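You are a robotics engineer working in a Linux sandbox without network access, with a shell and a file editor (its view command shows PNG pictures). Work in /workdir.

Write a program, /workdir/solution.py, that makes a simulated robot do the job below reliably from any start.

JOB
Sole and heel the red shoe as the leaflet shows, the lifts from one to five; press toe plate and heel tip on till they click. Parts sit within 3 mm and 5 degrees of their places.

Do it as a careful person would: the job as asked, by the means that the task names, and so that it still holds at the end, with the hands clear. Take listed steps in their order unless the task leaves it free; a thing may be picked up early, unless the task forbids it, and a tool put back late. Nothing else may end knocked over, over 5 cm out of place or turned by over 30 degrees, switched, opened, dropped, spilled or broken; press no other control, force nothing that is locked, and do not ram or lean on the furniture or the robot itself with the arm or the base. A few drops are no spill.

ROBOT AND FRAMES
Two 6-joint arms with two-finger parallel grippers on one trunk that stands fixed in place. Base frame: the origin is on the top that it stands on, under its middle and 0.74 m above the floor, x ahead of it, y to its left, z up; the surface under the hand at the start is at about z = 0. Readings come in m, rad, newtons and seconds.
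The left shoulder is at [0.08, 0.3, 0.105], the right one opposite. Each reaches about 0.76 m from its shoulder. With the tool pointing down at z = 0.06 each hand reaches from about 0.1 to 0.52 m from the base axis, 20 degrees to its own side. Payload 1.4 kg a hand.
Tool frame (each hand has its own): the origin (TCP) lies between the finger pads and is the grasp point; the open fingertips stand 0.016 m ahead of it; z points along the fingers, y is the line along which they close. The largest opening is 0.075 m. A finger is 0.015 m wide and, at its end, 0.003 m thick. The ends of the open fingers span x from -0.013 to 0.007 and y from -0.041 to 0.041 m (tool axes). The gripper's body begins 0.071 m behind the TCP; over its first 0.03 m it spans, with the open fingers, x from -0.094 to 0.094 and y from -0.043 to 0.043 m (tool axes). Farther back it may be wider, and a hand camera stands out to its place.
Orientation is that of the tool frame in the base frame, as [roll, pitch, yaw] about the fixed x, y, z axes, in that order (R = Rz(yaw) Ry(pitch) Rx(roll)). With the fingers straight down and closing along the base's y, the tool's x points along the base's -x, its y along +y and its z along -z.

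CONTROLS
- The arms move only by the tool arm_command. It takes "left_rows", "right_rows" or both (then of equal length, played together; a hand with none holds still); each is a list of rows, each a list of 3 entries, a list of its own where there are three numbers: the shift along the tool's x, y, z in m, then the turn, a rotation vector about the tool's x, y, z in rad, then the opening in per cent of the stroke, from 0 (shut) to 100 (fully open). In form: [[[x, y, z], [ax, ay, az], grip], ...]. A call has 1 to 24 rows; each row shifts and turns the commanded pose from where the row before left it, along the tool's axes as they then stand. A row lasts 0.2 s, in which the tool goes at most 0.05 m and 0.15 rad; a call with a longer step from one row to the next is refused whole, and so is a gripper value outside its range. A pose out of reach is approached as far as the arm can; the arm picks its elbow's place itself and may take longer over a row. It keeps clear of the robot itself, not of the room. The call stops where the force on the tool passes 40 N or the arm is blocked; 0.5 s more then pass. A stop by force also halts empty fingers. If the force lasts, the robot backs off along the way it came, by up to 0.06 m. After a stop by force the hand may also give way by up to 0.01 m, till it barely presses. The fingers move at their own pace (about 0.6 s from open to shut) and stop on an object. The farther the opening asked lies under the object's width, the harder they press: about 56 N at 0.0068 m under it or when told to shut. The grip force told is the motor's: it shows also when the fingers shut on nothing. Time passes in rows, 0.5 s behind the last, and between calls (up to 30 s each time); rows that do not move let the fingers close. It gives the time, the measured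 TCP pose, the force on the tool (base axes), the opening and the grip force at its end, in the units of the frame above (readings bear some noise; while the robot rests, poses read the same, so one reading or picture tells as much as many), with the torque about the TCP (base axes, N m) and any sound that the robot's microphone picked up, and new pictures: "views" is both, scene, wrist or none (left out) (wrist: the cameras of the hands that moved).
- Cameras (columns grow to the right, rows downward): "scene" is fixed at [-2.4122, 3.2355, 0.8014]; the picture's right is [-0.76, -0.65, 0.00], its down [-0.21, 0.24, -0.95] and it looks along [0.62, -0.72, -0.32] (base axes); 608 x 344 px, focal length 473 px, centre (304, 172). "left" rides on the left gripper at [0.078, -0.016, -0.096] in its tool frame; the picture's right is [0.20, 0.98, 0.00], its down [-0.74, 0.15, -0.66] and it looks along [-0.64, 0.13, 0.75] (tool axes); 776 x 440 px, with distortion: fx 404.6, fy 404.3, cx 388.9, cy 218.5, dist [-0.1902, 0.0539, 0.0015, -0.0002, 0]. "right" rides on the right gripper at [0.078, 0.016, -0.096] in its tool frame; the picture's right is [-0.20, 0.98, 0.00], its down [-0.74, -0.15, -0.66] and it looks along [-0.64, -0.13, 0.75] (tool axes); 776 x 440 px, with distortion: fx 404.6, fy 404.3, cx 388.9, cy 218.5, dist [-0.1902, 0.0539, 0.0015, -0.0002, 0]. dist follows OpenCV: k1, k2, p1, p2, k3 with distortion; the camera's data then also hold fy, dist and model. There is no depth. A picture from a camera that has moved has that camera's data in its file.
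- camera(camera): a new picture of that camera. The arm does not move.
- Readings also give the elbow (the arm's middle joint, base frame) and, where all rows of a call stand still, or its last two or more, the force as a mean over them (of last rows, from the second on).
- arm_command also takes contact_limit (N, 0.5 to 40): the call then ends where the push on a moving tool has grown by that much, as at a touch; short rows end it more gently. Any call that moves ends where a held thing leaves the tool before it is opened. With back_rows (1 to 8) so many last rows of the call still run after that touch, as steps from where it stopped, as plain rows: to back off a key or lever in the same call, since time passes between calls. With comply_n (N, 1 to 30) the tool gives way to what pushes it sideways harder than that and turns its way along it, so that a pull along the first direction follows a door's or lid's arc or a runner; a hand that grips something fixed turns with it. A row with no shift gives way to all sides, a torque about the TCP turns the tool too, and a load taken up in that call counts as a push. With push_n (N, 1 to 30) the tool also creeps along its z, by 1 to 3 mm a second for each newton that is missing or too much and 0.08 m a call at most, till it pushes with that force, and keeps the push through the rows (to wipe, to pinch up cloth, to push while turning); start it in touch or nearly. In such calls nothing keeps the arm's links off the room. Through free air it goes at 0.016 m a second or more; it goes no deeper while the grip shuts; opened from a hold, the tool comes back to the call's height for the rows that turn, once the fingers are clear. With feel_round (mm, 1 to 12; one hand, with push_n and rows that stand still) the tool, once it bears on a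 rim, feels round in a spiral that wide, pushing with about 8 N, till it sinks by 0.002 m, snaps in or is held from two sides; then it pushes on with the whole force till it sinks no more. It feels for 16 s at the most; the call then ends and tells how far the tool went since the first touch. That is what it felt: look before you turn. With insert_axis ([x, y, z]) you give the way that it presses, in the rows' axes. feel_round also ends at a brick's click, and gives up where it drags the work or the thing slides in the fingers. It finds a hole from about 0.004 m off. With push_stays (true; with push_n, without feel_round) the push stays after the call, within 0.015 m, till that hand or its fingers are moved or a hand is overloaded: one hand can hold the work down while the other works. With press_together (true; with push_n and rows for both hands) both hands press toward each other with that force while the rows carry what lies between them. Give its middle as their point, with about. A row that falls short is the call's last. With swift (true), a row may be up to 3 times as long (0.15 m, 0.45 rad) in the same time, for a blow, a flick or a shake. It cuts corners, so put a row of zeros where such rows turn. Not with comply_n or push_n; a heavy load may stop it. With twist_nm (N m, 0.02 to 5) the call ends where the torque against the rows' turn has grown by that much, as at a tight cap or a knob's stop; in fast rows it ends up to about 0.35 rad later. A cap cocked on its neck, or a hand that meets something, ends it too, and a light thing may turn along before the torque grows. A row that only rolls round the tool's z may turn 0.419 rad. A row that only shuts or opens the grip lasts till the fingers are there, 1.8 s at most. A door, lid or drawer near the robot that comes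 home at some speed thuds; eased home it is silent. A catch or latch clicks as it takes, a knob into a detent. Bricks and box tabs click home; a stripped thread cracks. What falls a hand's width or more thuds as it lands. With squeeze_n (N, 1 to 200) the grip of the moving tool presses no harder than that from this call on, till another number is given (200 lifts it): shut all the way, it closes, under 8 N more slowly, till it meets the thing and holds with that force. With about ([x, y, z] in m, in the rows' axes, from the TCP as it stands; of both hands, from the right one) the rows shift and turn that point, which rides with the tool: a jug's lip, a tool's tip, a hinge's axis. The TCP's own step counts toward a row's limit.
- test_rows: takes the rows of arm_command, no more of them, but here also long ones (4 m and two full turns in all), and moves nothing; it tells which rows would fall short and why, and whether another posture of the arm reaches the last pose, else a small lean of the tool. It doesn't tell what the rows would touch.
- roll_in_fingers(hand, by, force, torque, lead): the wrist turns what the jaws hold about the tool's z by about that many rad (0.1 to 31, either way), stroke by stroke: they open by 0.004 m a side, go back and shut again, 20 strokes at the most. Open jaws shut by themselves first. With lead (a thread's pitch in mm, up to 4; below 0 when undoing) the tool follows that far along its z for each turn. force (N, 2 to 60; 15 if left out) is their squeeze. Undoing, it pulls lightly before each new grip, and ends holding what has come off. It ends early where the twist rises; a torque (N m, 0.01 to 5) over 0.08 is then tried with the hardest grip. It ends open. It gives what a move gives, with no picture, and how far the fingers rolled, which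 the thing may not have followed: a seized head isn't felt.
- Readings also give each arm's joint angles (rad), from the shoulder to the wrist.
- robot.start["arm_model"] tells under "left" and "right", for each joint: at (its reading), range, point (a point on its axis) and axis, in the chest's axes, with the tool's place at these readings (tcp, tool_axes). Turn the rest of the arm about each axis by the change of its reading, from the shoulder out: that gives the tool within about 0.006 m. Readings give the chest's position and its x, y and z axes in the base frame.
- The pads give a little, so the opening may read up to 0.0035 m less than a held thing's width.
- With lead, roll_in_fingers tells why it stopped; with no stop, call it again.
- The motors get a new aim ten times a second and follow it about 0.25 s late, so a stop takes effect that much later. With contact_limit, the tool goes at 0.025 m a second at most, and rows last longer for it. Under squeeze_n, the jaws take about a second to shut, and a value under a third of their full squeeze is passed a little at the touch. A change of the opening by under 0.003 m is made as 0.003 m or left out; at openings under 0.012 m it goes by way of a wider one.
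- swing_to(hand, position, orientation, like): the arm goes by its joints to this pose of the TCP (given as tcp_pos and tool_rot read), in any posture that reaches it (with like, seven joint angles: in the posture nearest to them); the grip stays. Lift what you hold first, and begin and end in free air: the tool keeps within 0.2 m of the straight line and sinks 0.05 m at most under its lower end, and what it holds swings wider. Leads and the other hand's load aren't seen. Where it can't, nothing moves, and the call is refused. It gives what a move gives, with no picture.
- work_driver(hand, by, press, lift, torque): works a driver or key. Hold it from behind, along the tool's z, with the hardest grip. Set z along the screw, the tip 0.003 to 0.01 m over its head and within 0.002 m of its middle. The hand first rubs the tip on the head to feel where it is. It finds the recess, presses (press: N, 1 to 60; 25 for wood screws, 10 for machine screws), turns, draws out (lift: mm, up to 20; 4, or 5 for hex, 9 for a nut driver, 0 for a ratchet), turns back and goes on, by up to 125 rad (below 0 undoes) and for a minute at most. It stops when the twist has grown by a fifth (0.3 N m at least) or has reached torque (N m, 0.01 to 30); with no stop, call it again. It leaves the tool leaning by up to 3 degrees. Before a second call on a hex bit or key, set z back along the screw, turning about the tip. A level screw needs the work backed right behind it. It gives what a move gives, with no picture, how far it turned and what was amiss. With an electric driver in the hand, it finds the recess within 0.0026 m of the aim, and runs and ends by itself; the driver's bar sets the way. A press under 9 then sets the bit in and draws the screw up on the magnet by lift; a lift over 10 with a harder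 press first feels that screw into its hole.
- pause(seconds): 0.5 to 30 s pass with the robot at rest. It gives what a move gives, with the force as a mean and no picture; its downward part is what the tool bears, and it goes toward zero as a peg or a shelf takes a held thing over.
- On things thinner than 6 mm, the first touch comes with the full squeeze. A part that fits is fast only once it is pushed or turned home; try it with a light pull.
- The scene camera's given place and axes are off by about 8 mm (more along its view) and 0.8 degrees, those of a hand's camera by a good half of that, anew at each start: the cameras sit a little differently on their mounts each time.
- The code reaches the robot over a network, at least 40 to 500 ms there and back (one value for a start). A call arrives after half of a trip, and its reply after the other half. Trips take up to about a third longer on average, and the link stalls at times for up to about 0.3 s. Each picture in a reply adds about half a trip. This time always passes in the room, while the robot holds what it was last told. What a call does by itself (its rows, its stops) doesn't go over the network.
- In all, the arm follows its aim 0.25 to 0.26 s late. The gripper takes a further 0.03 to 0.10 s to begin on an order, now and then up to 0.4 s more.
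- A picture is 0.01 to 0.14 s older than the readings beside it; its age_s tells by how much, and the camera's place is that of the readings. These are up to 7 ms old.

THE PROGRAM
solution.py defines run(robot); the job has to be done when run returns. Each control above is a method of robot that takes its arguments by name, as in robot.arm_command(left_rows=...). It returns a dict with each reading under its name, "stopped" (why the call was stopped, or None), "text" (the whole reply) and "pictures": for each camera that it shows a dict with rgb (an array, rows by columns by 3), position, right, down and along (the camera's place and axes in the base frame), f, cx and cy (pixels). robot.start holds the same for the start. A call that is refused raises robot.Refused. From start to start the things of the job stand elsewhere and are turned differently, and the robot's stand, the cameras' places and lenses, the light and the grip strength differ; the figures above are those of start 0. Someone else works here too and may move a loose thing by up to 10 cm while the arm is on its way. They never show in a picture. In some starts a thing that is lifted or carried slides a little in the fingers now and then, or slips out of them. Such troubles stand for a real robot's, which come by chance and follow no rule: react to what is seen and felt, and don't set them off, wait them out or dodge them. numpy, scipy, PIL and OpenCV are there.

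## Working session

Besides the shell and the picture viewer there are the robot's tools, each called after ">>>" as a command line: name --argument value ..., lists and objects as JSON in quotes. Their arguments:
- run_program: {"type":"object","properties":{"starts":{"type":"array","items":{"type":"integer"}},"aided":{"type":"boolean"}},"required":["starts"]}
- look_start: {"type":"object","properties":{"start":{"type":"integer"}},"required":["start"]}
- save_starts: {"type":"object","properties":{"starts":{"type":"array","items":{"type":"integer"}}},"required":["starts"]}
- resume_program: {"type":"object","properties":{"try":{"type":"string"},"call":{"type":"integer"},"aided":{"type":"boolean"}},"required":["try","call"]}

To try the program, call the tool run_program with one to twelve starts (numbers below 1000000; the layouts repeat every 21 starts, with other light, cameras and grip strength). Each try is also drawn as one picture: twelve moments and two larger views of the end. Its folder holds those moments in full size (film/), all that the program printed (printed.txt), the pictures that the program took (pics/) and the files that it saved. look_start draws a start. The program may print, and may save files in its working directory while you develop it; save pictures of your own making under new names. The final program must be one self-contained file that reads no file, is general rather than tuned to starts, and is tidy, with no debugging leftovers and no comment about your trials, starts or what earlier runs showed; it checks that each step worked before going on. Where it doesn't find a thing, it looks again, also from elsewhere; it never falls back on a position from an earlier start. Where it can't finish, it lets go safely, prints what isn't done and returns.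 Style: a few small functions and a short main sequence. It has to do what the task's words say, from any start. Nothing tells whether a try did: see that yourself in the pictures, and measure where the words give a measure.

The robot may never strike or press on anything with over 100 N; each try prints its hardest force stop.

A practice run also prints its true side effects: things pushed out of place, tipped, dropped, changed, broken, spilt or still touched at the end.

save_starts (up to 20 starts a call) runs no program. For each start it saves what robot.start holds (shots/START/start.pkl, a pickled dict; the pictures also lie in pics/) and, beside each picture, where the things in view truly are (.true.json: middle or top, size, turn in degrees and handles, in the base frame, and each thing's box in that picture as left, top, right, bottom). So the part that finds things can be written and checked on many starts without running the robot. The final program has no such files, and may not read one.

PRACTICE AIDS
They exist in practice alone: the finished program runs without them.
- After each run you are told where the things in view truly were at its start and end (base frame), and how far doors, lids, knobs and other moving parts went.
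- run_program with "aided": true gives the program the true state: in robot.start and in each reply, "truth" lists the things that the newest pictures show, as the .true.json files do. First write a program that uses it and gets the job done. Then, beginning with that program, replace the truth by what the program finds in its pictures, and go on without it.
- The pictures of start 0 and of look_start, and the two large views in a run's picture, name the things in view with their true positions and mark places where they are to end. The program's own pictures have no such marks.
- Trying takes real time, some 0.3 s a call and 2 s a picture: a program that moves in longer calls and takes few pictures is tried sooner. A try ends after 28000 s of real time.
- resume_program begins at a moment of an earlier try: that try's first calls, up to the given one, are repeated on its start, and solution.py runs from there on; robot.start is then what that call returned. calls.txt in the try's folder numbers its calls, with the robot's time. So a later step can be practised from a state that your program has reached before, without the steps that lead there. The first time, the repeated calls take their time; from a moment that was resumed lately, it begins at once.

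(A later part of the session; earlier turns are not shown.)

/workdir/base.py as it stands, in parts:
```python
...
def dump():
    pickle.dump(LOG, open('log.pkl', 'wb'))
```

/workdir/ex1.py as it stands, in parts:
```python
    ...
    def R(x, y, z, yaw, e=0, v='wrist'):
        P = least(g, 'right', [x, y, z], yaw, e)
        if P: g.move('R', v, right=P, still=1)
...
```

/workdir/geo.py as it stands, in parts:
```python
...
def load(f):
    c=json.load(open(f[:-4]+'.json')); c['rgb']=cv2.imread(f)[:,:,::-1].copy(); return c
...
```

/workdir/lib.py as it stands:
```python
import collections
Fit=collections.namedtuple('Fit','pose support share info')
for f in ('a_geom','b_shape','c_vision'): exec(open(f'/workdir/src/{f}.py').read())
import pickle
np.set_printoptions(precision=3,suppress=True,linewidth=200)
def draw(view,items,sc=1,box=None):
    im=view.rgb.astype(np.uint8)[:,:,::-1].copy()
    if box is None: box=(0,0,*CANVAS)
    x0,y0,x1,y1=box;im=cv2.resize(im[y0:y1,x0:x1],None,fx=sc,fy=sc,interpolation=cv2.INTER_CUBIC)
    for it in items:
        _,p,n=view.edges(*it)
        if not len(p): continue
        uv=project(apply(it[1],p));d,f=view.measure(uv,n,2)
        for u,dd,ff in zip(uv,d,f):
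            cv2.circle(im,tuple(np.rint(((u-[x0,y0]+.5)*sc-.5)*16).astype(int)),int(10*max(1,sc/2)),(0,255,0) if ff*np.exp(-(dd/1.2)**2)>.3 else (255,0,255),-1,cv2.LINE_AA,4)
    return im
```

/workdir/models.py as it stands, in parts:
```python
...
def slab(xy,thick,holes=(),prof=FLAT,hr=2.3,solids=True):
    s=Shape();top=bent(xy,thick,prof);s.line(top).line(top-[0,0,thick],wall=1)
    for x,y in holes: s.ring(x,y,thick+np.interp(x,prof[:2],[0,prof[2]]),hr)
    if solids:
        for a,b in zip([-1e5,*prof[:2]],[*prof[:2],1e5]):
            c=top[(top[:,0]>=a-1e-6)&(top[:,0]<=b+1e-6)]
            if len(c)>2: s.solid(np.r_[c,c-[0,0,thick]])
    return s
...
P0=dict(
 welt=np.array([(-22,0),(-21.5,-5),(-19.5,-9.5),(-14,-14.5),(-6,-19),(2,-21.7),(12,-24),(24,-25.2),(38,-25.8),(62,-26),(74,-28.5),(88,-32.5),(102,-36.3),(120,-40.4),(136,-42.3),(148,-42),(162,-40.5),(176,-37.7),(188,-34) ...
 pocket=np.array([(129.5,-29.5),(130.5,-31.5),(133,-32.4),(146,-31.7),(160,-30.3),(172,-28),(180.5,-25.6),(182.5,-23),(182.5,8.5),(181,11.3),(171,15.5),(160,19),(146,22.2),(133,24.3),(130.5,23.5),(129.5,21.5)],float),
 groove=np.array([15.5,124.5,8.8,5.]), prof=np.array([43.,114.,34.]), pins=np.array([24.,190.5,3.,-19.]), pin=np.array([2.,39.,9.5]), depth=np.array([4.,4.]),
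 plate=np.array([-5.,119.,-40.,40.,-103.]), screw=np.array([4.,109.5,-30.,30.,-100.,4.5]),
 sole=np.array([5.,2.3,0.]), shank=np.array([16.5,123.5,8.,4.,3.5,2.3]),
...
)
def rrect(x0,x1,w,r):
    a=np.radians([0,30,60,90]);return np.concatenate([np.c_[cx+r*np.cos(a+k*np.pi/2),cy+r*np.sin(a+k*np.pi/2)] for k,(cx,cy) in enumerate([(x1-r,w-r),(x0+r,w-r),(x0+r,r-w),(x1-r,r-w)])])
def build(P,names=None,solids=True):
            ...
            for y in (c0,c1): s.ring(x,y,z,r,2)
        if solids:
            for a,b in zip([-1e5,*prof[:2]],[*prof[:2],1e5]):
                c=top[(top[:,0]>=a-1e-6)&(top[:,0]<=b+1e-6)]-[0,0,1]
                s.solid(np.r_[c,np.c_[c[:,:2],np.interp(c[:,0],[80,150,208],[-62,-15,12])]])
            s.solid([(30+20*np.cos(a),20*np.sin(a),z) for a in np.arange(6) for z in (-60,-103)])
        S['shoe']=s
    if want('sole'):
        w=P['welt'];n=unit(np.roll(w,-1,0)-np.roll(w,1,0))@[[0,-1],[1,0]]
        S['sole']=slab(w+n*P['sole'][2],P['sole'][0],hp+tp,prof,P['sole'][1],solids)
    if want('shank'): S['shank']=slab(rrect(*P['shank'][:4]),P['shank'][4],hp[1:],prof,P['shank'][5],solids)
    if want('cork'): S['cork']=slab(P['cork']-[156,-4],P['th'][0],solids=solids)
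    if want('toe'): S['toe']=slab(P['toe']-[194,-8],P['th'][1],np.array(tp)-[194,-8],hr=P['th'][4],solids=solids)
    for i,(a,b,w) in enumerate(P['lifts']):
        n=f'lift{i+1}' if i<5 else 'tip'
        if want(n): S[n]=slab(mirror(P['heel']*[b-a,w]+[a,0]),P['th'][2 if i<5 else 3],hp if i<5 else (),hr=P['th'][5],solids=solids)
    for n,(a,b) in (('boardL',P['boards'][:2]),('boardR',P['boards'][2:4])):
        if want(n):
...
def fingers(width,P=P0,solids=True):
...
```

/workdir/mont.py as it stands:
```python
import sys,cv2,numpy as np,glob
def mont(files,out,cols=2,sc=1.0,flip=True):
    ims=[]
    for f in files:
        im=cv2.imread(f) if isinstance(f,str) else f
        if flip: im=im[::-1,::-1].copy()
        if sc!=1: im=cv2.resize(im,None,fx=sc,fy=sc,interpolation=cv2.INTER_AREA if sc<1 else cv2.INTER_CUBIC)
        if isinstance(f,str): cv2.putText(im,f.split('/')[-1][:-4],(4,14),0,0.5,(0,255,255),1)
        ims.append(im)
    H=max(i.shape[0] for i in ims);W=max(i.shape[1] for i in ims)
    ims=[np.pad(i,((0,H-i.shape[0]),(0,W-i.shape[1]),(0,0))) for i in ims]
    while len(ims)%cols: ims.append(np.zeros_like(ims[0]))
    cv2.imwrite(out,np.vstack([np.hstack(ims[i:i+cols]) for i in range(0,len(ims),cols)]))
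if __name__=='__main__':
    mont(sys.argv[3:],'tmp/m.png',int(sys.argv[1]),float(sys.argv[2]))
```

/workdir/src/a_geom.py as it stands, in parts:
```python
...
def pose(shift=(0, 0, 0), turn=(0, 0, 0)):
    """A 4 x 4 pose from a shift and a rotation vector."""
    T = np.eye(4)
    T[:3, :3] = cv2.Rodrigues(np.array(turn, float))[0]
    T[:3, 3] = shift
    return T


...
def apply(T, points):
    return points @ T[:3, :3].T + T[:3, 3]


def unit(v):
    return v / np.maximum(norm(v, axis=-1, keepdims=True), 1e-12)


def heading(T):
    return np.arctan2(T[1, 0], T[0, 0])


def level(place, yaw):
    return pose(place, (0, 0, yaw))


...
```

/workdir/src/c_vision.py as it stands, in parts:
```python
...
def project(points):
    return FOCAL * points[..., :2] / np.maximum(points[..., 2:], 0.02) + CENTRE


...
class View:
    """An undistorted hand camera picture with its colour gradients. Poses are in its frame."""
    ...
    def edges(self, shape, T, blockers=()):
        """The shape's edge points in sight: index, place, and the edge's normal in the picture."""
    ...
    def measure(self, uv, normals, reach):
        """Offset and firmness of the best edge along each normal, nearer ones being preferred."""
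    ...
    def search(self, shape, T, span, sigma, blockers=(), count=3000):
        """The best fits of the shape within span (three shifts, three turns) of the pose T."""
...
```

View /workdir/tmp/m.png

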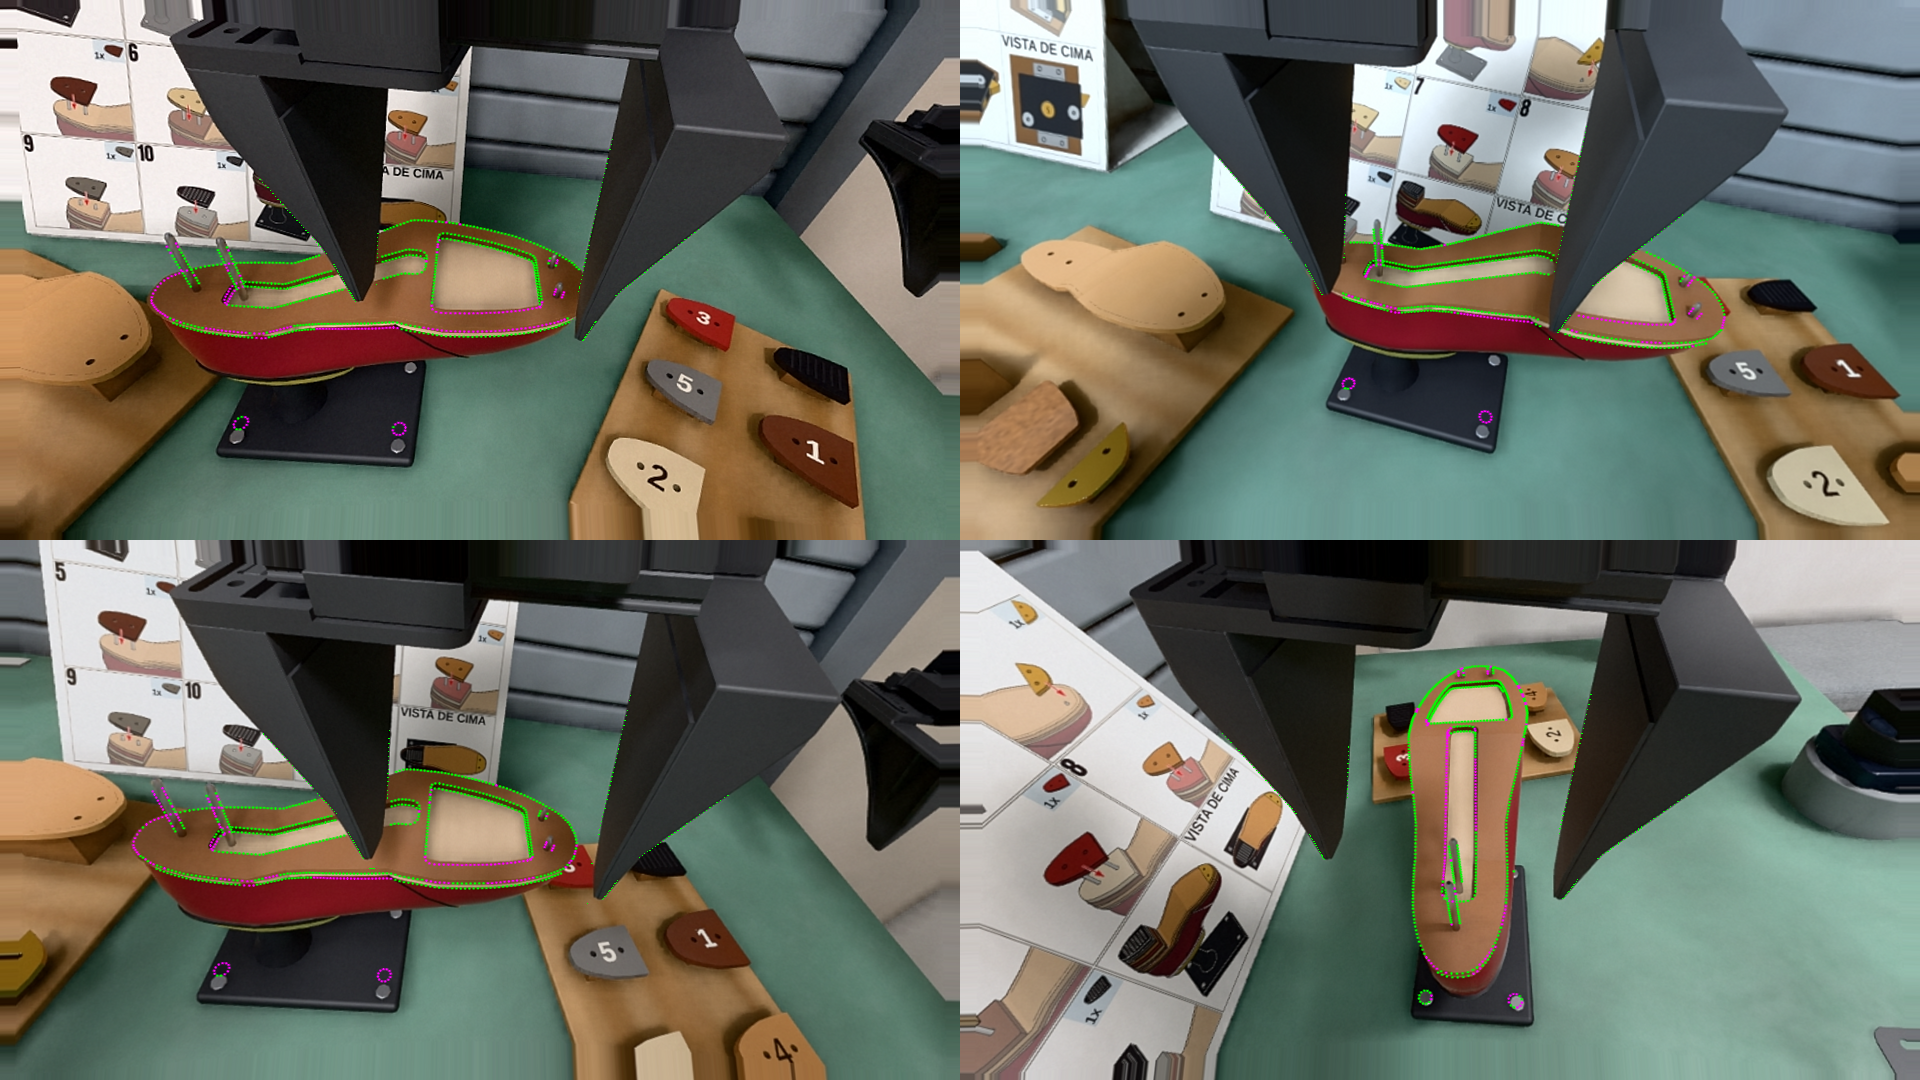

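```bash
cd /workdir; cat gauge.py ortho.py geo.py crop.py; ls runs/*/*.pkl; python3 - <<'E'
import pickle
for run in ['005_start3','005_start12','005_start8','006_start12']:
    L=pickle.load(open(f'runs/{run}/log.pkl','rb'))
    T={}
    for t,r in L:
        for x in r.get('truth',[]): T[(x['name'],tuple(x['size']))]=x
    print(run)
    for k,x in T.items(): print('  ',x['name'],x['centre'],x['size'],x['yaw'],x['foot_top_z'])
E
```

```text
from fitkin import *
def regauge(run):
    F,st,T,X=pickle.load(open(run+'/sfm.pkl','rb'))
    K={h:Kin(st['arm_model'][h],np.array([0,0,.105])) for h in ('left','right')};prev={}
    for c in F:
        h=c['hand'];c['dir']=np.tanh((c['q']-prev.get(h,c['q']))/.02);prev[h]=c['q'];c['tau']=torque(K[h],c['q'])
    comp=np.radians([0,.04,.03,.7,.8,.3]);back=np.radians([-.08,-.045,-.01,-.02,-.08,-.05])
    def pred(c,x):
        y=x[7:19] if c['hand']=='left' else x[19:31];k=K[c['hand']]
        p0,R0=k.fk(c['q']);p,R=k.fk(c['q']+y[:6]+comp*c['tau']+back*c['dir'])
        D=R@R0.T;return p+D@(c['position']-p0)+R@y[6:9],D@camR(c)@Rot.from_rotvec(y[9:12]).as_matrix()
    def res(x):
        out=[];G=Rot.from_rotvec(x[3:6]).as_matrix()
        for c in F:
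            if c['n']<30: continue
            pc,Rc=pred(c,x)
            out.append(np.r_[(G@pc*(1+x[6])+x[:3]-c['tb'])/.0005,np.degrees(Rot.from_matrix(G@Rc@c['Rb'].T).as_rotvec())/.1])
        s=np.r_[.005,.005,.005,.05,.05,.05,.005,.005,.005,.008,.008,.008]
        return np.r_[np.ravel(out),x[7:19]/s,x[19:31]/s]
    x=least_squares(res,np.zeros(31),x_scale=.01,loss='soft_l1').x;G=Rot.from_rotvec(x[3:6]).as_matrix()
    for y in (x[7:19],x[19:]): print(np.degrees(y[:6]).round(2),(y[6:9]*1e3).round(1),np.degrees(y[9:]).round(2))
    out=[]
    for c in F:
        t,R=(G.T@(c['tb']-x[:3])/(1+x[6]),G.T@c['Rb']) if c['n']>=40 else pred(c,x)
        out.append(dict(c,position=t,right=R[:,0],down=R[:,1],along=R[:,2]))
    pickle.dump((out,st),open(run+'/cams.pkl','wb'))
if __name__=='__main__':
    for r in sys.argv[1:]: regauge(r)
from sfm import *
def fproj(c,P):
    Y=(P-c['position'])@camR(c);z=np.maximum(Y[...,2],1e-3);x=Y[...,0]/z;y=Y[...,1]/z;r=x*x+y*y
    k1,k2,p1,p2,_=c['dist'];g=1+k1*r+k2*r*r
    return np.stack([c['f']*(x*g+2*p1*x*y+p2*(r+2*x*x))+c['cx'],c['fy']*(y*g+p1*(r+2*y*y)+2*p2*x*y)+c['cy']],-1)
def frame(o,yaw):
    T=np.eye(4);T[:3,:3]=Rot.from_euler('z',yaw,degrees=True).as_matrix();T[:3,3]=o;return T
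def ortho(F,T,xr,yr,zf,res=.00025,mode='median'):
    x,y=np.meshgrid(np.arange(*xr,res),np.arange(yr[1],yr[0],-res));P=np.stack([x,y,zf(x)+0*x],-1)@T[:3,:3].T+T[:3,3]
    S=[]
    for c in F:
        uv=fproj(c,P).astype(np.float32);im=cv2.remap(c['rgb'],uv[...,0],uv[...,1],cv2.INTER_CUBIC).astype(np.float32)
        m=cv2.remap(c['mask'],uv[...,0],uv[...,1],cv2.INTER_NEAREST);im[m==0]=np.nan;S.append(im)
    import warnings;warnings.simplefilter('ignore')
    o=np.nan_to_num(np.nanmedian(S,0) if mode=='median' else np.nanmean(S,0)).astype(np.uint8)[:,:,::-1].copy()
    for X in np.arange(np.ceil(xr[0]*100),xr[1]*100)/100:
        u=int(round((X-xr[0])/res));cv2.line(o,(u,0),(u,6),(255,255,0));cv2.putText(o,f'{X*1e3:.0f}',(u-8,18),0,.35,(255,255,0))
        for Y in np.arange(np.ceil(yr[0]*100),yr[1]*100)/100:
            v=int(round((yr[1]-Y)/res));cv2.circle(o,(u,v),1,(255,255,0),-1);cv2.putText(o,f'{Y*1e3:.0f}',(0,v+4),0,.35,(255,255,0))
    return o
import numpy as np, cv2, json
def load(f):
    c=json.load(open(f[:-4]+'.json')); c['rgb']=cv2.imread(f)[:,:,::-1].copy(); return c
def camK(c): return np.array([[c['f'],0,c['cx']],[0,c.get('fy',c['f']),c['cy']],[0,0,1.]]),np.array(c.get('dist',[0]*5),float)
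def camR(c): return np.array([c['right'],c['down'],c['along']],float).T
def rays(c,uv):
    K,D=camK(c)
    n=cv2.undistortPointsIter(np.array(uv,float).reshape(-1,1,2),K,D,None,None,(3,50,1e-9)).reshape(-1,2)
    d=np.c_[n,np.ones(len(n))]@camR(c).T
    return d/np.linalg.norm(d,axis=1)[:,None]
def proj(c,P):
    K,D=camK(c)
    X=(np.array(P,float).reshape(-1,3)-c['position'])@camR(c)
    return cv2.projectPoints(X,np.zeros(3),np.zeros(3),K,D)[0].reshape(-1,2)
def tri(cs,uvs):
    A=np.zeros((3,3));b=np.zeros(3)
    for c,uv in zip(cs,uvs):
        d=rays(c,uv)[0];M=np.eye(3)-np.outer(d,d);A+=M;b+=M@np.array(c['position'])
    p=np.linalg.solve(A,b)
    return p,[np.round(proj(c,p)[0]-uv,1) for c,uv in zip(cs,uvs)]
def flip(u,v): return (775-u,439-v)
import cv2,numpy as np
def crop(f,x0,y0,x1,y1,sc=4,flip=True,grid=0):
    im=cv2.imread(f) if isinstance(f,str) else f
    if flip: im=im[::-1,::-1]
    o=cv2.resize(im[y0:y1,x0:x1],None,fx=sc,fy=sc,interpolation=cv2.INTER_CUBIC)
    if grid:
        for x in range(-(-x0//grid)*grid,x1,grid):
            u=int((x-x0+.5)*sc); cv2.line(o,(u,0),(u,8),(255,255,0),1); cv2.putText(o,str(x),(u+2,18),0,.35,(255,255,0),1)
        for y in range(-(-y0//grid)*grid,y1,grid):
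            v=int((y-y0+.5)*sc); cv2.line(o,(0,v),(8,v),(255,255,0),1); cv2.putText(o,str(y),(10,v+4),0,.35,(255,255,0),1)
    return o
runs/003_start0/log.pkl
runs/004_start0/cams.pkl
runs/004_start0/log.pkl
runs/004_start0/sfm.pkl
runs/005_start12/cams.pkl
runs/005_start12/log.pkl
runs/005_start12/sfm.pkl
runs/005_start3/cams.pkl
runs/005_start3/log.pkl
runs/005_start3/sfm.pkl
runs/005_start8/cams.pkl
runs/005_start8/log.pkl
runs/005_start8/sfm.pkl
runs/006_start12/cams.pkl
runs/006_start12/log.pkl
runs/006_start12/sfm.pkl
005_start3
   cork filler [0.256, 0.359, 0.022] [0.05, 0.054, 0.004] -111.0 [0.02, 0.024]
   leather sole [0.376, 0.371, 0.04] [0.23, 0.078, 0.039] -111.0 [0.02, 0.059]
   heel lift [0.319, -0.195, 0.023] [0.061, 0.05, 0.006] -122.0 [0.02, 0.026]
   heel lift [0.294, -0.072, 0.023] [0.059, 0.048, 0.006] -122.0 [0.02, 0.026]
   heel lift [0.439, -0.162, 0.023] [0.058, 0.046, 0.006] -122.0 [0.02, 0.026]
   heel lift [0.366, -0.119, 0.023] [0.056, 0.041, 0.006] -122.0 [0.02, 0.026]
   rubber heel tip [0.389, -0.242, 0.023] [0.055, 0.038, 0.006] -122.0 [0.02, 0.027]
   parts board [0.321, 0.392, 0.027] [0.26, 0.23, 0.054] -111.0 [0.0, 0.054]
   leaflet [0.599, 0.28, 0.133] [0.42, 0.193, 0.265] -89.0 [0.0, 0.265]
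   parts board [0.341, -0.159, 0.01] [0.176, 0.25, 0.02] -122.0 [0.0, 0.02]
   shank [0.293, 0.459, 0.039] [0.107, 0.016, 0.038] -111.0 [0.02, 0.058]
   toe plate [0.235, 0.303, 0.022] [0.024, 0.054, 0.004] -111.0 [0.02, 0.024]
   heel lift [0.245, -0.152, 0.023] [0.057, 0.043, 0.006] -122.0 [0.02, 0.026]
   lock cover [0.305, 0.82, 0.012] [0.12, 0.086, 0.024] -90.0 [0.0, 0.024]
   knurled nut [0.215, 0.79, 0.007] [0.022, 0.021, 0.013] -180.0 [0.0, 0.013]
005_start12
   shank [0.244, 0.487, 0.039] [0.107, 0.016, 0.038] -100.0 [0.02, 0.058]
   leather sole [0.342, 0.417, 0.04] [0.23, 0.078, 0.039] -100.0 [0.02, 0.059]
   heel lift [0.436, -0.186, 0.023] [0.061, 0.05, 0.006] -72.0 [0.02, 0.026]
   heel lift [0.328, -0.125, 0.023] [0.059, 0.048, 0.006] -72.0 [0.02, 0.026]
   heel lift [0.49, -0.074, 0.023] [0.058, 0.046, 0.006] -72.0 [0.02, 0.026]
   heel lift [0.356, -0.214, 0.023] [0.057, 0.043, 0.006] -72.0 [0.02, 0.026]
   heel lift [0.409, -0.101, 0.023] [0.056, 0.041, 0.006] -72.0 [0.02, 0.026]
   toe plate [0.217, 0.323, 0.022] [0.024, 0.054, 0.004] -100.0 [0.02, 0.024]
   rubber heel tip [0.518, -0.164, 0.023] [0.055, 0.038, 0.006] -72.0 [0.02, 0.027]
   leaflet [0.558, 0.222, 0.133] [0.42, 0.193, 0.265] -96.0 [0.0, 0.265]
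   parts board [0.284, 0.427, 0.027] [0.26, 0.23, 0.054] -100.0 [0.0, 0.054]
   parts board [0.424, -0.147, 0.01] [0.176, 0.25, 0.02] -72.0 [0.0, 0.02]
   cork filler [0.227, 0.382, 0.022] [0.05, 0.054, 0.004] -100.0 [0.02, 0.024]
   knurled nut [0.215, 0.79, 0.007] [0.022, 0.021, 0.013] -180.0 [0.0, 0.013]
   lock cover [0.305, 0.82, 0.012] [0.12, 0.086, 0.024] -90.0 [0.0, 0.024]
   rusty latch [0.395, 0.82, 0.009] [0.111, 0.022, 0.017] -95.0 [0.0, 0.017]
005_start8
   shank [0.316, 0.48, 0.039] [0.107, 0.016, 0.038] -95.0 [0.02, 0.058]
   cork filler [0.308, 0.374, 0.022] [0.05, 0.054, 0.004] -95.0 [0.02, 0.024]
   leather sole [0.42, 0.419, 0.04] [0.23, 0.078, 0.039] -95.0 [0.02, 0.059]
   heel lift [0.36, -0.153, 0.023] [0.061, 0.05, 0.006] -78.0 [0.02, 0.026]
   heel lift [0.425, -0.047, 0.023] [0.058, 0.046, 0.006] -78.0 [0.02, 0.026]
   rubber heel tip [0.444, -0.139, 0.023] [0.055, 0.038, 0.006] -78.0 [0.02, 0.027]
   parts board [0.361, 0.424, 0.027] [0.26, 0.23, 0.054] -95.0 [0.0, 0.054]
   leaflet [0.61, 0.225, 0.133] [0.42, 0.193, 0.265] -88.0 [0.0, 0.265]
   parts board [0.351, -0.112, 0.01] [0.176, 0.25, 0.02] -78.0 [0.0, 0.02]
   heel lift [0.258, -0.081, 0.023] [0.059, 0.048, 0.006] -78.0 [0.02, 0.026]
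   heel lift [0.342, -0.065, 0.023] [0.056, 0.041, 0.006] -78.0 [0.02, 0.026]
   toe plate [0.303, 0.314, 0.022] [0.024, 0.054, 0.004] -95.0 [0.02, 0.024]
   heel lift [0.277, -0.172, 0.023] [0.057, 0.043, 0.006] -78.0 [0.02, 0.026]
   lock cover [0.305, 0.82, 0.012] [0.12, 0.086, 0.024] -90.0 [0.0, 0.024]
   rusty latch [0.395, 0.82, 0.009] [0.111, 0.022, 0.017] -95.0 [0.0, 0.017]
006_start12
   shank [0.244, 0.487, 0.039] [0.107, 0.016, 0.038] -100.0 [0.02, 0.058]
   leather sole [0.342, 0.417, 0.04] [0.23, 0.078, 0.039] -100.0 [0.02, 0.059]
   heel lift [0.436, -0.186, 0.023] [0.061, 0.05, 0.006] -72.0 [0.02, 0.026]
   heel lift [0.328, -0.125, 0.023] [0.059, 0.048, 0.006] -72.0 [0.02, 0.026]
   heel lift [0.49, -0.074, 0.023] [0.058, 0.046, 0.006] -72.0 [0.02, 0.026]
   heel lift [0.356, -0.214, 0.023] [0.057, 0.043, 0.006] -72.0 [0.02, 0.026]
   heel lift [0.409, -0.101, 0.023] [0.056, 0.041, 0.006] -72.0 [0.02, 0.026]
   toe plate [0.217, 0.323, 0.022] [0.024, 0.054, 0.004] -100.0 [0.02, 0.024]
   rubber heel tip [0.518, -0.164, 0.023] [0.055, 0.038, 0.006] -72.0 [0.02, 0.027]
   leaflet [0.558, 0.222, 0.133] [0.42, 0.193, 0.265] -96.0 [0.0, 0.265]
   parts board [0.284, 0.427, 0.027] [0.26, 0.23, 0.054] -100.0 [0.0, 0.054]
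   parts board [0.424, -0.147, 0.01] [0.176, 0.25, 0.02] -72.0 [0.0, 0.02]
   cork filler [0.227, 0.382, 0.022] [0.05, 0.054, 0.004] -100.0 [0.02, 0.024]
```

```bash
cd /workdir; cat > mba0.py <<'E'
"""first stage: place SfM cameras in the truth frame, find all things"""
from models import *
import sys
def camT(c):
    T=np.eye(4);T[:3,:3]=Rotation.from_matrix(np.array([c['right'],c['down'],c['along']]).T).as_matrix();T[:3,3]=c['position'];return T
def toolT(c):
    T=np.eye(4);T[:3,:3]=c['Rt'];T[:3,3]=c['tcp'];return T
def tname(x):
    n=x['name']
    if n=='heel lift': return 'lift%d'%(1+int(np.argmin(np.abs(np.array([.05,.048,.046,.043,.041])-x['size'][1]))))
    if n=='parts board': return 'boardL' if x['size'][0]>.2 else 'boardR'
    return {'cork filler':'cork','leather sole':'sole','rubber heel tip':'tip','shank':'shank','toe plate':'toe'}.get(n)
def mid(s):
    p=s.points[~s.radii.astype(bool)];m=(p.min(0)+p.max(0))/2;return np.r_[m[:2],0]
def truth_pose(x,S):
    n=tname(x);return level([*x['centre'][:2],0 if 'board' in n else x['foot_top_z'][0]],x['yaw']*DEG)@pose(-mid(S[n]))
def truths(run):
    T={}
    for t,r in pickle.load(open(run+'/log.pkl','rb')):
        for x in r.get('truth',[]):
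            if tname(x): T[tname(x)]=x
    return T
def sim(A,B):
    a,b=A.mean(0),B.mean(0);R,_=Rotation.align_vectors(B-b,A-a);R=R.as_matrix();s=((B-b)*((A-a)@R.T)).sum()/((A-a)**2).sum();return s,R,b-s*R@a
if __name__=='__main__':
  S=build(P0);g=fingers(.075)
  for run in sys.argv[1:]:
    F,st=pickle.load(open(run+'/cams.pkl','rb'));Tr=truths(run);found={}
    for c in F:
        if c['n']<40: continue
        v=View(c);C=camT(c);sg=1 if c['hand']=='right' else -1
        M=np.eye(4);M[:3,:3]=Rotation.from_matrix(np.array([[-sg*.2032,.9791,0],[-.74,-sg*.15,-.66],[-.642,-sg*.133,.755]]).T).as_matrix();M[:3,3]=[.078,sg*.016,-.096]
        v.blockers=[(g,inv(M))]
        for n in [*Tr,'shoe']:
            if 'board' in n or n=='sole': continue
            U=truth_pose(Tr[n],S) if n!='shoe' else level([.345,.2,.118],-88*DEG)
            if len(v.edges(S[n],inv(C)@U)[0])<.35*len(S[n].points) or norm((inv(C)@U)[:3,3])>.35: continue
            f=v.search(S[n],inv(C)@U,[.035,.035,.012,0,0,.1],[.1,.1,.1,.01,.01,.2],count=6000)[0]
            if f.support>.5 and f.share>.3: found.setdefault(n,[]).append((C@f.pose,C[:3,3]))
    A=[];B=[];O={}
    for n,L in found.items():
        # intersect the sight rays
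        W=np.ones(len(L));P=np.array([apply(U,mid(S[n])) for U,_ in L]);D=unit(P-np.array([e for _,e in L]));p=np.median(P,0)
        for _ in range(10):
            Ms=np.eye(3)-.98*D[:,:,None]*D[:,None];r=norm(np.einsum('nij,nj->ni',Ms,P-p),axis=1);W=1/(1+(r/.001)**2)
            p=np.linalg.solve((Ms*W[:,None,None]).sum(0),np.einsum('n,nij,nj->i',W,Ms,P))
        yaw=np.median([heading(U) for U,_ in L]);O[n]=level(p,yaw)@pose(-mid(S[n]))
        t=apply(truth_pose(Tr[n],S),mid(S[n])) if n in Tr else 0*p
        print(run,n,len(L),W.sum().round(1),(p-t)*1e3,yaw/DEG-(Tr[n]['yaw'] if n in Tr else 0))
    pickle.dump(O,open(run+'/found.pkl','wb'))
E
time python3 mba0.py runs/005_start3 runs/005_start12 runs/005_start8 runs/006_start12 runs/004_start0
```

```text
runs/005_start3 cork 6 5.7 [-20.533   5.722  -5.49 ] 2.0296097964746878
runs/005_start3 toe 10 8.1 [-19.891   4.511  -4.06 ] 1.7821794605151808
runs/005_start3 shoe 20 15.4 [326.136 121.587 113.31 ] -87.39271123508895
runs/005_start3 lift2 8 4.8 [-7.49   4.159 -4.907] 1.9132378712051121
runs/005_start3 shank 5 4.9 [-23.624   6.794  -5.285] 2.4435096742355142
runs/005_start3 lift1 5 4.6 [-5.833  4.407 -4.694] 1.4602511418521544
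runs/005_start3 lift3 5 2.9 [-7.078  6.533 -5.754] 1.559876221046693
runs/005_start3 lift5 7 4.7 [-7.215  6.192 -5.33 ] 1.4744558964986254
runs/005_start3 tip 4 2.2 [-3.993  6.457 -7.799] 1.250147150994394
runs/005_start3 lift4 3 2.3 [-5.583  3.452 -3.55 ] 1.670589288420146
runs/005_start12 toe 6 5.5 [-19.936  -2.866   0.051] 1.433434714631943
runs/005_start12 cork 4 3.8 [-20.601  -2.403  -0.844] 1.7062872067978105
runs/005_start12 shoe 16 12.8 [323.494 114.09  116.475] -87.89920641230277
runs/005_start12 shank 4 3.9 [-23.151  -2.312  -0.363] 1.9530700858880294
runs/005_start8 toe 8 7.2 [-11.921  -3.494  -3.279] -0.2496700483371228
runs/005_start8 shoe 16 13.6 [327.912 110.196 113.727] -89.05718761584441
runs/005_start8 lift5 2 1.9 [-12.163  -5.276  -7.436] -0.8041254353584009
runs/005_start8 cork 6 5.5 [-10.97   -3.432  -4.199] 0.20094004329139636
runs/005_start8 shank 4 3.9 [-10.963  -3.816  -3.196] 0.44660308144058547
runs/006_start12 lift1 2 1.4 [ 1.848 -0.861  7.016] -0.8952557763022924
runs/006_start12 lift3 2 1.3 [2.042 0.926 8.633] -0.5402539134458948
runs/006_start12 lift4 1 1.0 [-1.776  1.236  9.244] -0.4639733657494105
runs/006_start12 lift5 2 1.5 [1.228 0.853 6.86 ] -0.2364894945473992
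runs/006_start12 tip 2 1.0 [-26.189  -6.648  36.868] -0.6983741919242448
runs/006_start12 lift2 1 1.0 [ 0.271 -1.068  7.093] -0.20226079573122036
runs/006_start12 toe 6 6.0 [ -4.429 -26.043 -12.862] 0.21637505420694936
runs/004_start0 lift4 5 2.5 [-7.376 -1.088 -5.192] -0.20628892189370163
runs/004_start0 lift1 4 2.6 [-8.669 -1.747 -6.539] -0.3717104028061726
runs/004_start0 lift2 4 2.0 [-8.152 -2.405 -2.221] -0.2500835944817368
runs/004_start0 lift5 2 1.0 [ -2.573   2.19  -14.646] 0.37535782771044524
runs/004_start0 shank 2 1.9 [-6.526  2.22  -5.163] 0.4606656671268752
runs/004_start0 cork 2 2.0 [-6.212  1.896 -8.325] 0.10531766792473718
runs/004_start0 toe 4 3.3 [-6.549  0.972 -7.436] -0.21157368074099736
runs/004_start0 shoe 6 3.5 [333.728 116.042 111.134] -89.3531134808179
real	1m54.735s
user	1m52.153s
sys	0m1.277s
```

```bash
cd /workdir; cat > mba.py <<'E'
from mba0 import *
import scipy.sparse as sp, copy, os, time
USES={'welt':['shoe'],'pocket':['shoe'],'groove':['shoe'],'prof':['shoe','sole','shank'],'pins':['shoe','sole','shank','toe'],'pin':['shoe'],'depth':['shoe'],'screw':['shoe'],'plate':['shoe'],'sole':['sole'],'soleo':['sole'],'shank':['shank'],'rib':['shank'],'cork':['cork'],'toe':['toe'],
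 'th':['cork','toe','tip']+[f'lift{i}' for i in range(1,6)],'heel':['tip']+[f'lift{i}' for i in range(1,6)],'lifts':['tip']+[f'lift{i}' for i in range(1,6)],'boards':['boardL','boardR']}
def mount(hand):
    sg=1 if hand=='right' else -1;M=np.eye(4);M[:3,:3]=Rotation.from_matrix(np.array([[-sg*.2032,.9791,0],[-.74,-sg*.15,-.66],[-.642,-sg*.133,.755]]).T).as_matrix();M[:3,3]=[.078,sg*.016,-.096];return M
def init(runs):
    S=build(P0);D={}
    for run in runs:
        F,st=pickle.load(open(run+'/cams.pkl','rb'));Tr=truths(run);Of=pickle.load(open(run+'/found.pkl','rb'))
        F=[c for c in F if c['n']>=40]
        if '006' in run: F=[c for c in F if c['hand']=='right' and c['tag']=='R']
        ns=[n for n in Of if n in Tr and n!='tip' and not('006' in run and n=='toe')]
        A=np.array([apply(Of[n],mid(S[n])) for n in ns]);B=np.array([apply(truth_pose(Tr[n],S),mid(S[n])) for n in ns])
        def res(x): return np.r_[(apply(exp(x),A)-B).ravel()/.001,[(heading(exp(x)@Of[n])/DEG-Tr[n]['yaw'])/.5 for n in ns],x[3:5]/.003]
        G=exp(least_squares(res,np.zeros(6),loss='soft_l1',x_scale=.01).x)
        O={n:truth_pose(x,S) for n,x in Tr.items()}
        if 'shoe' in Of: U=G@Of['shoe'];O['shoe']=level(U[:3,3],heading(U))
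        for c in F: c['C']=G@camT(c);c['C0']=c['C'].copy();c.pop('mask',None)
        D[run]=dict(F=F,O=O,Tr=Tr,st=st,G=np.zeros(7))
    return D
def skew(v): return np.array([[0,-v[2],v[1]],[v[2],0,-v[0]],[-v[1],v[0],0]])
def blockers(d,c,S,n):
    Ci=inv(c['C']);B=[(FING,inv(mount(c['hand'])))]
    near={'shoe':[], 'sole':['shoe'],'boardL':['shoe','sole','shank','cork','toe'],'shank':['shoe','sole'],'cork':['shoe','sole'],'toe':['shoe','sole']}.get(n,['shoe'])
    return B+[(S[m],Ci@d['O'][m]) for m in near if m in d['O']]
FING=fingers(.075)
for i,(o,pl,co) in enumerate(FING.solids): pl[:,3]-=.003
def step(D,P,Pp,reach,free,sig,skip=()):
    S=build(P);keys=[(k,i) for k in free for i in range(P[k].size)];dS={n:[] for n in S}
    for j,(k,i) in enumerate(keys):
        for h in (1e-4,-1e-4):
            Q=dict(P);Q[k]=P[k].copy();Q[k].flat[i]+=h;B=build(Q,USES[k],False)
            if all(len(B[n].points)==len(S[n].points) for n in B): break
        else: continue
        for n in B: dS[n].append((j,np.c_[B[n].points-S[n].points,B[n].radii-S[n].radii]/h))
    N=len(keys);idx={}
    for r,d in D.items():
        idx[r]=N;N+=7
        for n in d['O']: idx[r,n]=N;N+=4
        for i in range(len(d['F'])): idx[r,i]=N;N+=6
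    H=np.zeros((N,N));g=np.zeros(N);stat={}
    def add(cols,J,r,w=1):
        Jw=J.T*w;H[np.ix_(cols,cols)]+=Jw@J;g[cols]+=Jw@r
    for r,d in D.items():
        for i,c in enumerate(d['F']):
            v=View(c);Ci=inv(c['C'])
            for n,U in d['O'].items():
                if n in skip: continue
                T=Ci@U
                if norm(apply(T,mid(S[n])))>.36: continue
                k,p,nn=v.edges(S[n],T,blockers(d,c,S,n))
                if len(k)<12: continue
                X=apply(T,p);off,firm=v.measure(project(X),nn,reach)
                w=firm/(1+(off/(.25*reach))**2)**1.5*.5
                stat.setdefault(n,[]).append(firm*np.exp(-(off/1.2)**2))
                pc=FOCAL/X[:,2:]*np.c_[nn,-(nn*X[:,:2]).sum(1)/X[:,2]];po=pc@T[:3,:3]
                J=[-pc,-np.cross(X,pc),po,np.cross(p,po)[:,2:]];cols=[*range(idx[r,i],idx[r,i]+6),*range(idx[r,n],idx[r,n]+4)]
                if dS[n]:
                    side=(p-S[n].points[k])/np.where(S[n].radii[k]==0,1,S[n].radii[k])[:,None]
                    pe=np.c_[po,(po*side).sum(1)]
                    J.append(np.array([(dd[k]*pe).sum(1) for _,dd in dS[n]]).T);cols+=[j for j,_ in dS[n]]
                add(cols,np.hstack(J),off,w)
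            def f(x):
                G=d['G']+x[6:];C=exp(G[:6])@c['C0'];C[:3,3]*=1+G[6];return log(inv(C)@c['C']@exp(x[:6]))/np.r_[[.0003]*3,[.0012]*3]
            r0=f(np.zeros(13));add([*range(idx[r,i],idx[r,i]+6),*range(idx[r],idx[r]+7)],np.array([(f(e*1e-6)-r0)/1e-6 for e in np.eye(13)]).T,-r0,1/(1+(r0**2).sum()/20))
        add(list(range(idx[r],idx[r]+7)),np.eye(7)*20,-d['G']*20)
        for n,U in d['O'].items():
            cols=list(range(idx[r,n],idx[r,n]+4))
            if n in d['Tr']:
                e=log(inv(U)@truth_pose(d['Tr'][n],S))[[0,1,2,5]];s=np.array([.0004,.0004,.0001,.006]);add(cols,np.diag(1/s),e/s)
            else: add(cols,np.eye(4)*100,np.zeros(4))
    for j,(k,i) in enumerate(keys):
        s=np.broadcast_to(sig.get(k,1.),P[k].shape).flat[i];H[j,j]+=1/s**2;g[j]+=(Pp[k].flat[i]-P[k].flat[i])/s**2
    # polygon corners do not slide along their outline
    for k in ('welt','pocket','cork','toe','soleo'):
        if k in free:
            j0=keys.index((k,0));t=unit(np.roll(P[k],-1,0)-np.roll(P[k],1,0))
            for i in range(len(t)): add([j0+2*i,j0+2*i+1],t[i][None]*5,np.zeros(1))
    x=np.linalg.solve(H,g);P={k:v.copy() for k,v in P.items()}
    for j,(k,i) in enumerate(keys): P[k].flat[i]+=x[j]
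    for r,d in D.items():
        d['G']=d['G']+x[idx[r]:idx[r]+7]
        for n in d['O']: y=x[idx[r,n]:idx[r,n]+4];d['O'][n]=d['O'][n]@level(y[:3],y[3])
        for i,c in enumerate(d['F']): c['C']=c['C']@exp(x[idx[r,i]:idx[r,i]+6])
    print(reach,{n:round(float(np.concatenate(s).mean()),2) for n,s in stat.items()},flush=True)
    return P
if __name__=='__main__':
    D=init(['runs/005_start3','runs/005_start12','runs/005_start8','runs/006_start12','runs/004_start0']);P=P0
    for reach in (7,5,4,3): P=step(D,P,P0,reach,[],{})
    pickle.dump((D,P),open('tmp/mba.pkl','wb'))
    for r,d in D.items(): print(r,d['G'],log(d['O']['shoe']) if 'shoe' in d['O'] else '')
E
time python3 mba.py
```

```text
7 {'sole': 0.26, 'boardL': 0.17, 'shoe': 0.46, 'cork': 0.38, 'toe': 0.39, 'lift2': 0.32, 'shank': 0.44, 'lift1': 0.35, 'lift3': 0.3, 'lift5': 0.47, 'tip': 0.22, 'boardR': 0.23, 'lift4': 0.3}
5 {'sole': 0.42, 'boardL': 0.33, 'shoe': 0.55, 'cork': 0.55, 'toe': 0.48, 'lift2': 0.49, 'shank': 0.63, 'lift1': 0.54, 'lift3': 0.53, 'lift5': 0.58, 'tip': 0.31, 'boardR': 0.4, 'lift4': 0.44}
4 {'sole': 0.53, 'boardL': 0.39, 'shoe': 0.58, 'cork': 0.67, 'toe': 0.51, 'lift2': 0.55, 'shank': 0.72, 'lift1': 0.66, 'lift3': 0.69, 'lift5': 0.62, 'tip': 0.35, 'boardR': 0.43, 'lift4': 0.54}
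3 {'sole': 0.6, 'boardL': 0.41, 'shoe': 0.59, 'cork': 0.69, 'toe': 0.54, 'lift2': 0.59, 'shank': 0.74, 'lift1': 0.7, 'lift3': 0.73, 'lift5': 0.65, 'tip': 0.4, 'boardR': 0.44, 'lift4': 0.58}
runs/005_start3 [ 0.001 -0.     0.001  0.     0.001 -0.001 -0.003] [ 0.343  0.208  0.119  0.     0.    -1.555]
runs/005_start12 [-0.    -0.001  0.003  0.     0.007  0.001  0.003] [ 0.342  0.206  0.117  0.     0.    -1.561]
runs/005_start8 [-0.    -0.001  0.001  0.004  0.007 -0.     0.002] [ 0.343  0.207  0.119  0.     0.    -1.554]
runs/006_start12 [ 0.006 -0.001  0.009 -0.002  0.017 -0.004 -0.015] 
runs/004_start0 [ 0.001  0.    -0.001  0.    -0.008 -0.    -0.003] [ 0.342  0.208  0.119  0.     0.    -1.559]
real	0m17.617s
user	0m19.326s
sys	0m1.994s
```

```bash
cd /workdir; python3 - <<'E'
s=open('models.py').read()
s=s.replace("""        w=P['welt'];n=unit(np.roll(w,-1,0)-np.roll(w,1,0))@[[0,-1],[1,0]]
        S['sole']=slab(w+n*P['sole'][2],""","""        S['sole']=slab(P['soleo'],""")
s=s.replace("def rrect","P0['soleo']=P0['welt'].copy()\ndef rrect")
s=s.replace("screw=np.array([4.,109.5,-30.,30.,-100.,4.5])","screw=np.array([0.,113,-33.,33.,-110.,4.5])")
open('models.py','w').write(s)
E
cat > show.py <<'E'
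from mba import *
from mont import mont
def show(D,P,n,count=8,size=(480,360),out='tmp/m.png',cols=4,centre=None,ext=None,plain=False,skip=0):
    S=build(P);L=[]
    for r,d in D.items():
        if n not in d['O']: continue
        for i,c in enumerate(d['F']):
            T=inv(c['C'])@d['O'][n];m=apply(T,mid(S[n]) if centre is None else np.array(centre)*MM);uv=project(m)
            if m[2]>.04 and 70<uv[0]<890 and 60<uv[1]<480: L.append((m[2],r,i))
    ims=[]
    for z,r,i in sorted(L):
        d=D[r];c=d['F'][i];v=View(c);T=inv(c['C'])@d['O'][n];B=blockers(d,c,S,n);k,p,_=v.edges(S[n],T,B)
        if centre is not None:
            near=norm(S[n].points-np.array(centre)*MM,axis=1)<ext*MM
            if near[k].sum()<.4*near.sum() or near[k].sum()<3: continue
            p=p[near[k]]
        elif len(k)<.45*len(S[n].points): continue
        if skip: skip-=1;continue
        uv=project(apply(T,p));a,b=uv.min(0)-10,uv.max(0)+10;sc=min(np.array(size)/(b-a));a=np.maximum(a,0).astype(int);b=b.astype(int)
        im=draw(v,[] if plain else [(S[n],T,B)],sc,(*a,*b))[:size[1],:size[0]];ims.append(im)
        if len(ims)==count: break
    mont(ims,out,cols)
if __name__=='__main__':
    D,P=pickle.load(open('tmp/mba.pkl','rb'));eval(sys.argv[1])
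E
python3 - <<'E'
from show import *
D,P=pickle.load(open('tmp/mba.pkl','rb'));P=P0
free=['welt','pocket','groove','prof','pins','pin','depth','sole','soleo','shank','cork','toe','th','heel','lifts','boards']
sig={'heel':np.array([.002,1.]),'lifts':np.array([1,1,.02]),'boards':3.,'depth':2.}
for reach in (4,3,3,3,2,2,2): P=step(D,P,P0,reach,free,sig)
for k in free:
    if P[k].size<20: print(k,P[k])
pickle.dump((D,P),open('tmp/mba.pkl','wb'))
show(D,P,'shoe',4,(960,540),cols=2)
E
```

```text
4 {'sole': 0.6, 'boardL': 0.4, 'shoe': 0.58, 'cork': 0.69, 'toe': 0.54, 'lift2': 0.63, 'shank': 0.74, 'lift1': 0.7, 'lift3': 0.72, 'lift5': 0.65, 'tip': 0.42, 'boardR': 0.43, 'lift4': 0.61}
3 {'sole': 0.71, 'boardL': 0.52, 'shoe': 0.66, 'cork': 0.73, 'toe': 0.72, 'lift2': 0.74, 'shank': 0.78, 'lift1': 0.8, 'lift3': 0.79, 'lift5': 0.75, 'tip': 0.6, 'boardR': 0.5, 'lift4': 0.73}
3 {'sole': 0.75, 'boardL': 0.7, 'shoe': 0.67, 'cork': 0.73, 'toe': 0.77, 'lift2': 0.77, 'shank': 0.78, 'lift1': 0.82, 'lift3': 0.8, 'lift5': 0.78, 'tip': 0.64, 'boardR': 0.6, 'lift4': 0.77}
3 {'sole': 0.78, 'boardL': 0.83, 'shoe': 0.68, 'cork': 0.74, 'toe': 0.79, 'lift2': 0.78, 'shank': 0.78, 'lift1': 0.83, 'lift3': 0.81, 'lift5': 0.79, 'tip': 0.65, 'boardR': 0.69, 'lift4': 0.79}
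2 {'sole': 0.83, 'boardL': 0.87, 'shoe': 0.69, 'cork': 0.75, 'toe': 0.8, 'lift2': 0.8, 'shank': 0.79, 'lift1': 0.85, 'lift3': 0.81, 'lift5': 0.82, 'tip': 0.67, 'boardR': 0.77, 'lift4': 0.8}
2 {'sole': 0.83, 'boardL': 0.89, 'shoe': 0.69, 'cork': 0.75, 'toe': 0.8, 'lift2': 0.8, 'shank': 0.79, 'lift1': 0.86, 'lift3': 0.81, 'lift5': 0.82, 'tip': 0.66, 'boardR': 0.78, 'lift4': 0.8}
2 {'sole': 0.84, 'boardL': 0.9, 'shoe': 0.69, 'cork': 0.75, 'toe': 0.8, 'lift2': 0.8, 'shank': 0.79, 'lift1': 0.86, 'lift3': 0.81, 'lift5': 0.82, 'tip': 0.68, 'boardR': 0.78, 'lift4': 0.8}
groove [ 15.088 124.051   8.814   4.96 ]
prof [ 42.148 114.545  33.999]
pins [ 24.112 189.022   3.471 -17.483]
pin [ 1.949 39.     9.5  ]
depth [3.577 3.578]
sole [4.857 2.051 0.   ]
shank [ 16.216 123.328   8.071   3.955   3.368   2.301]
th [3.746 3.973 5.553 5.642 1.902 2.102]
heel [[ 0.001  2.263]
 [ 0.019  7.387]
 [ 0.06  10.911]
 [ 0.14  14.622]
 [ 0.26  18.145]
 [ 0.4   21.299]
 [ 0.56  23.818]
 [ 0.75  24.79 ]
 [ 1.    25.269]]
lifts [[-22.363  38.085   1.001]
 [-21.692  38.132   0.964]
 [-19.468  38.264   0.906]
 [-19.138  37.943   0.864]
 [-17.672  38.359   0.817]
 [-16.797  37.36    0.759]]
boards [129.848 114.605  87.764 124.858   6.707]
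```

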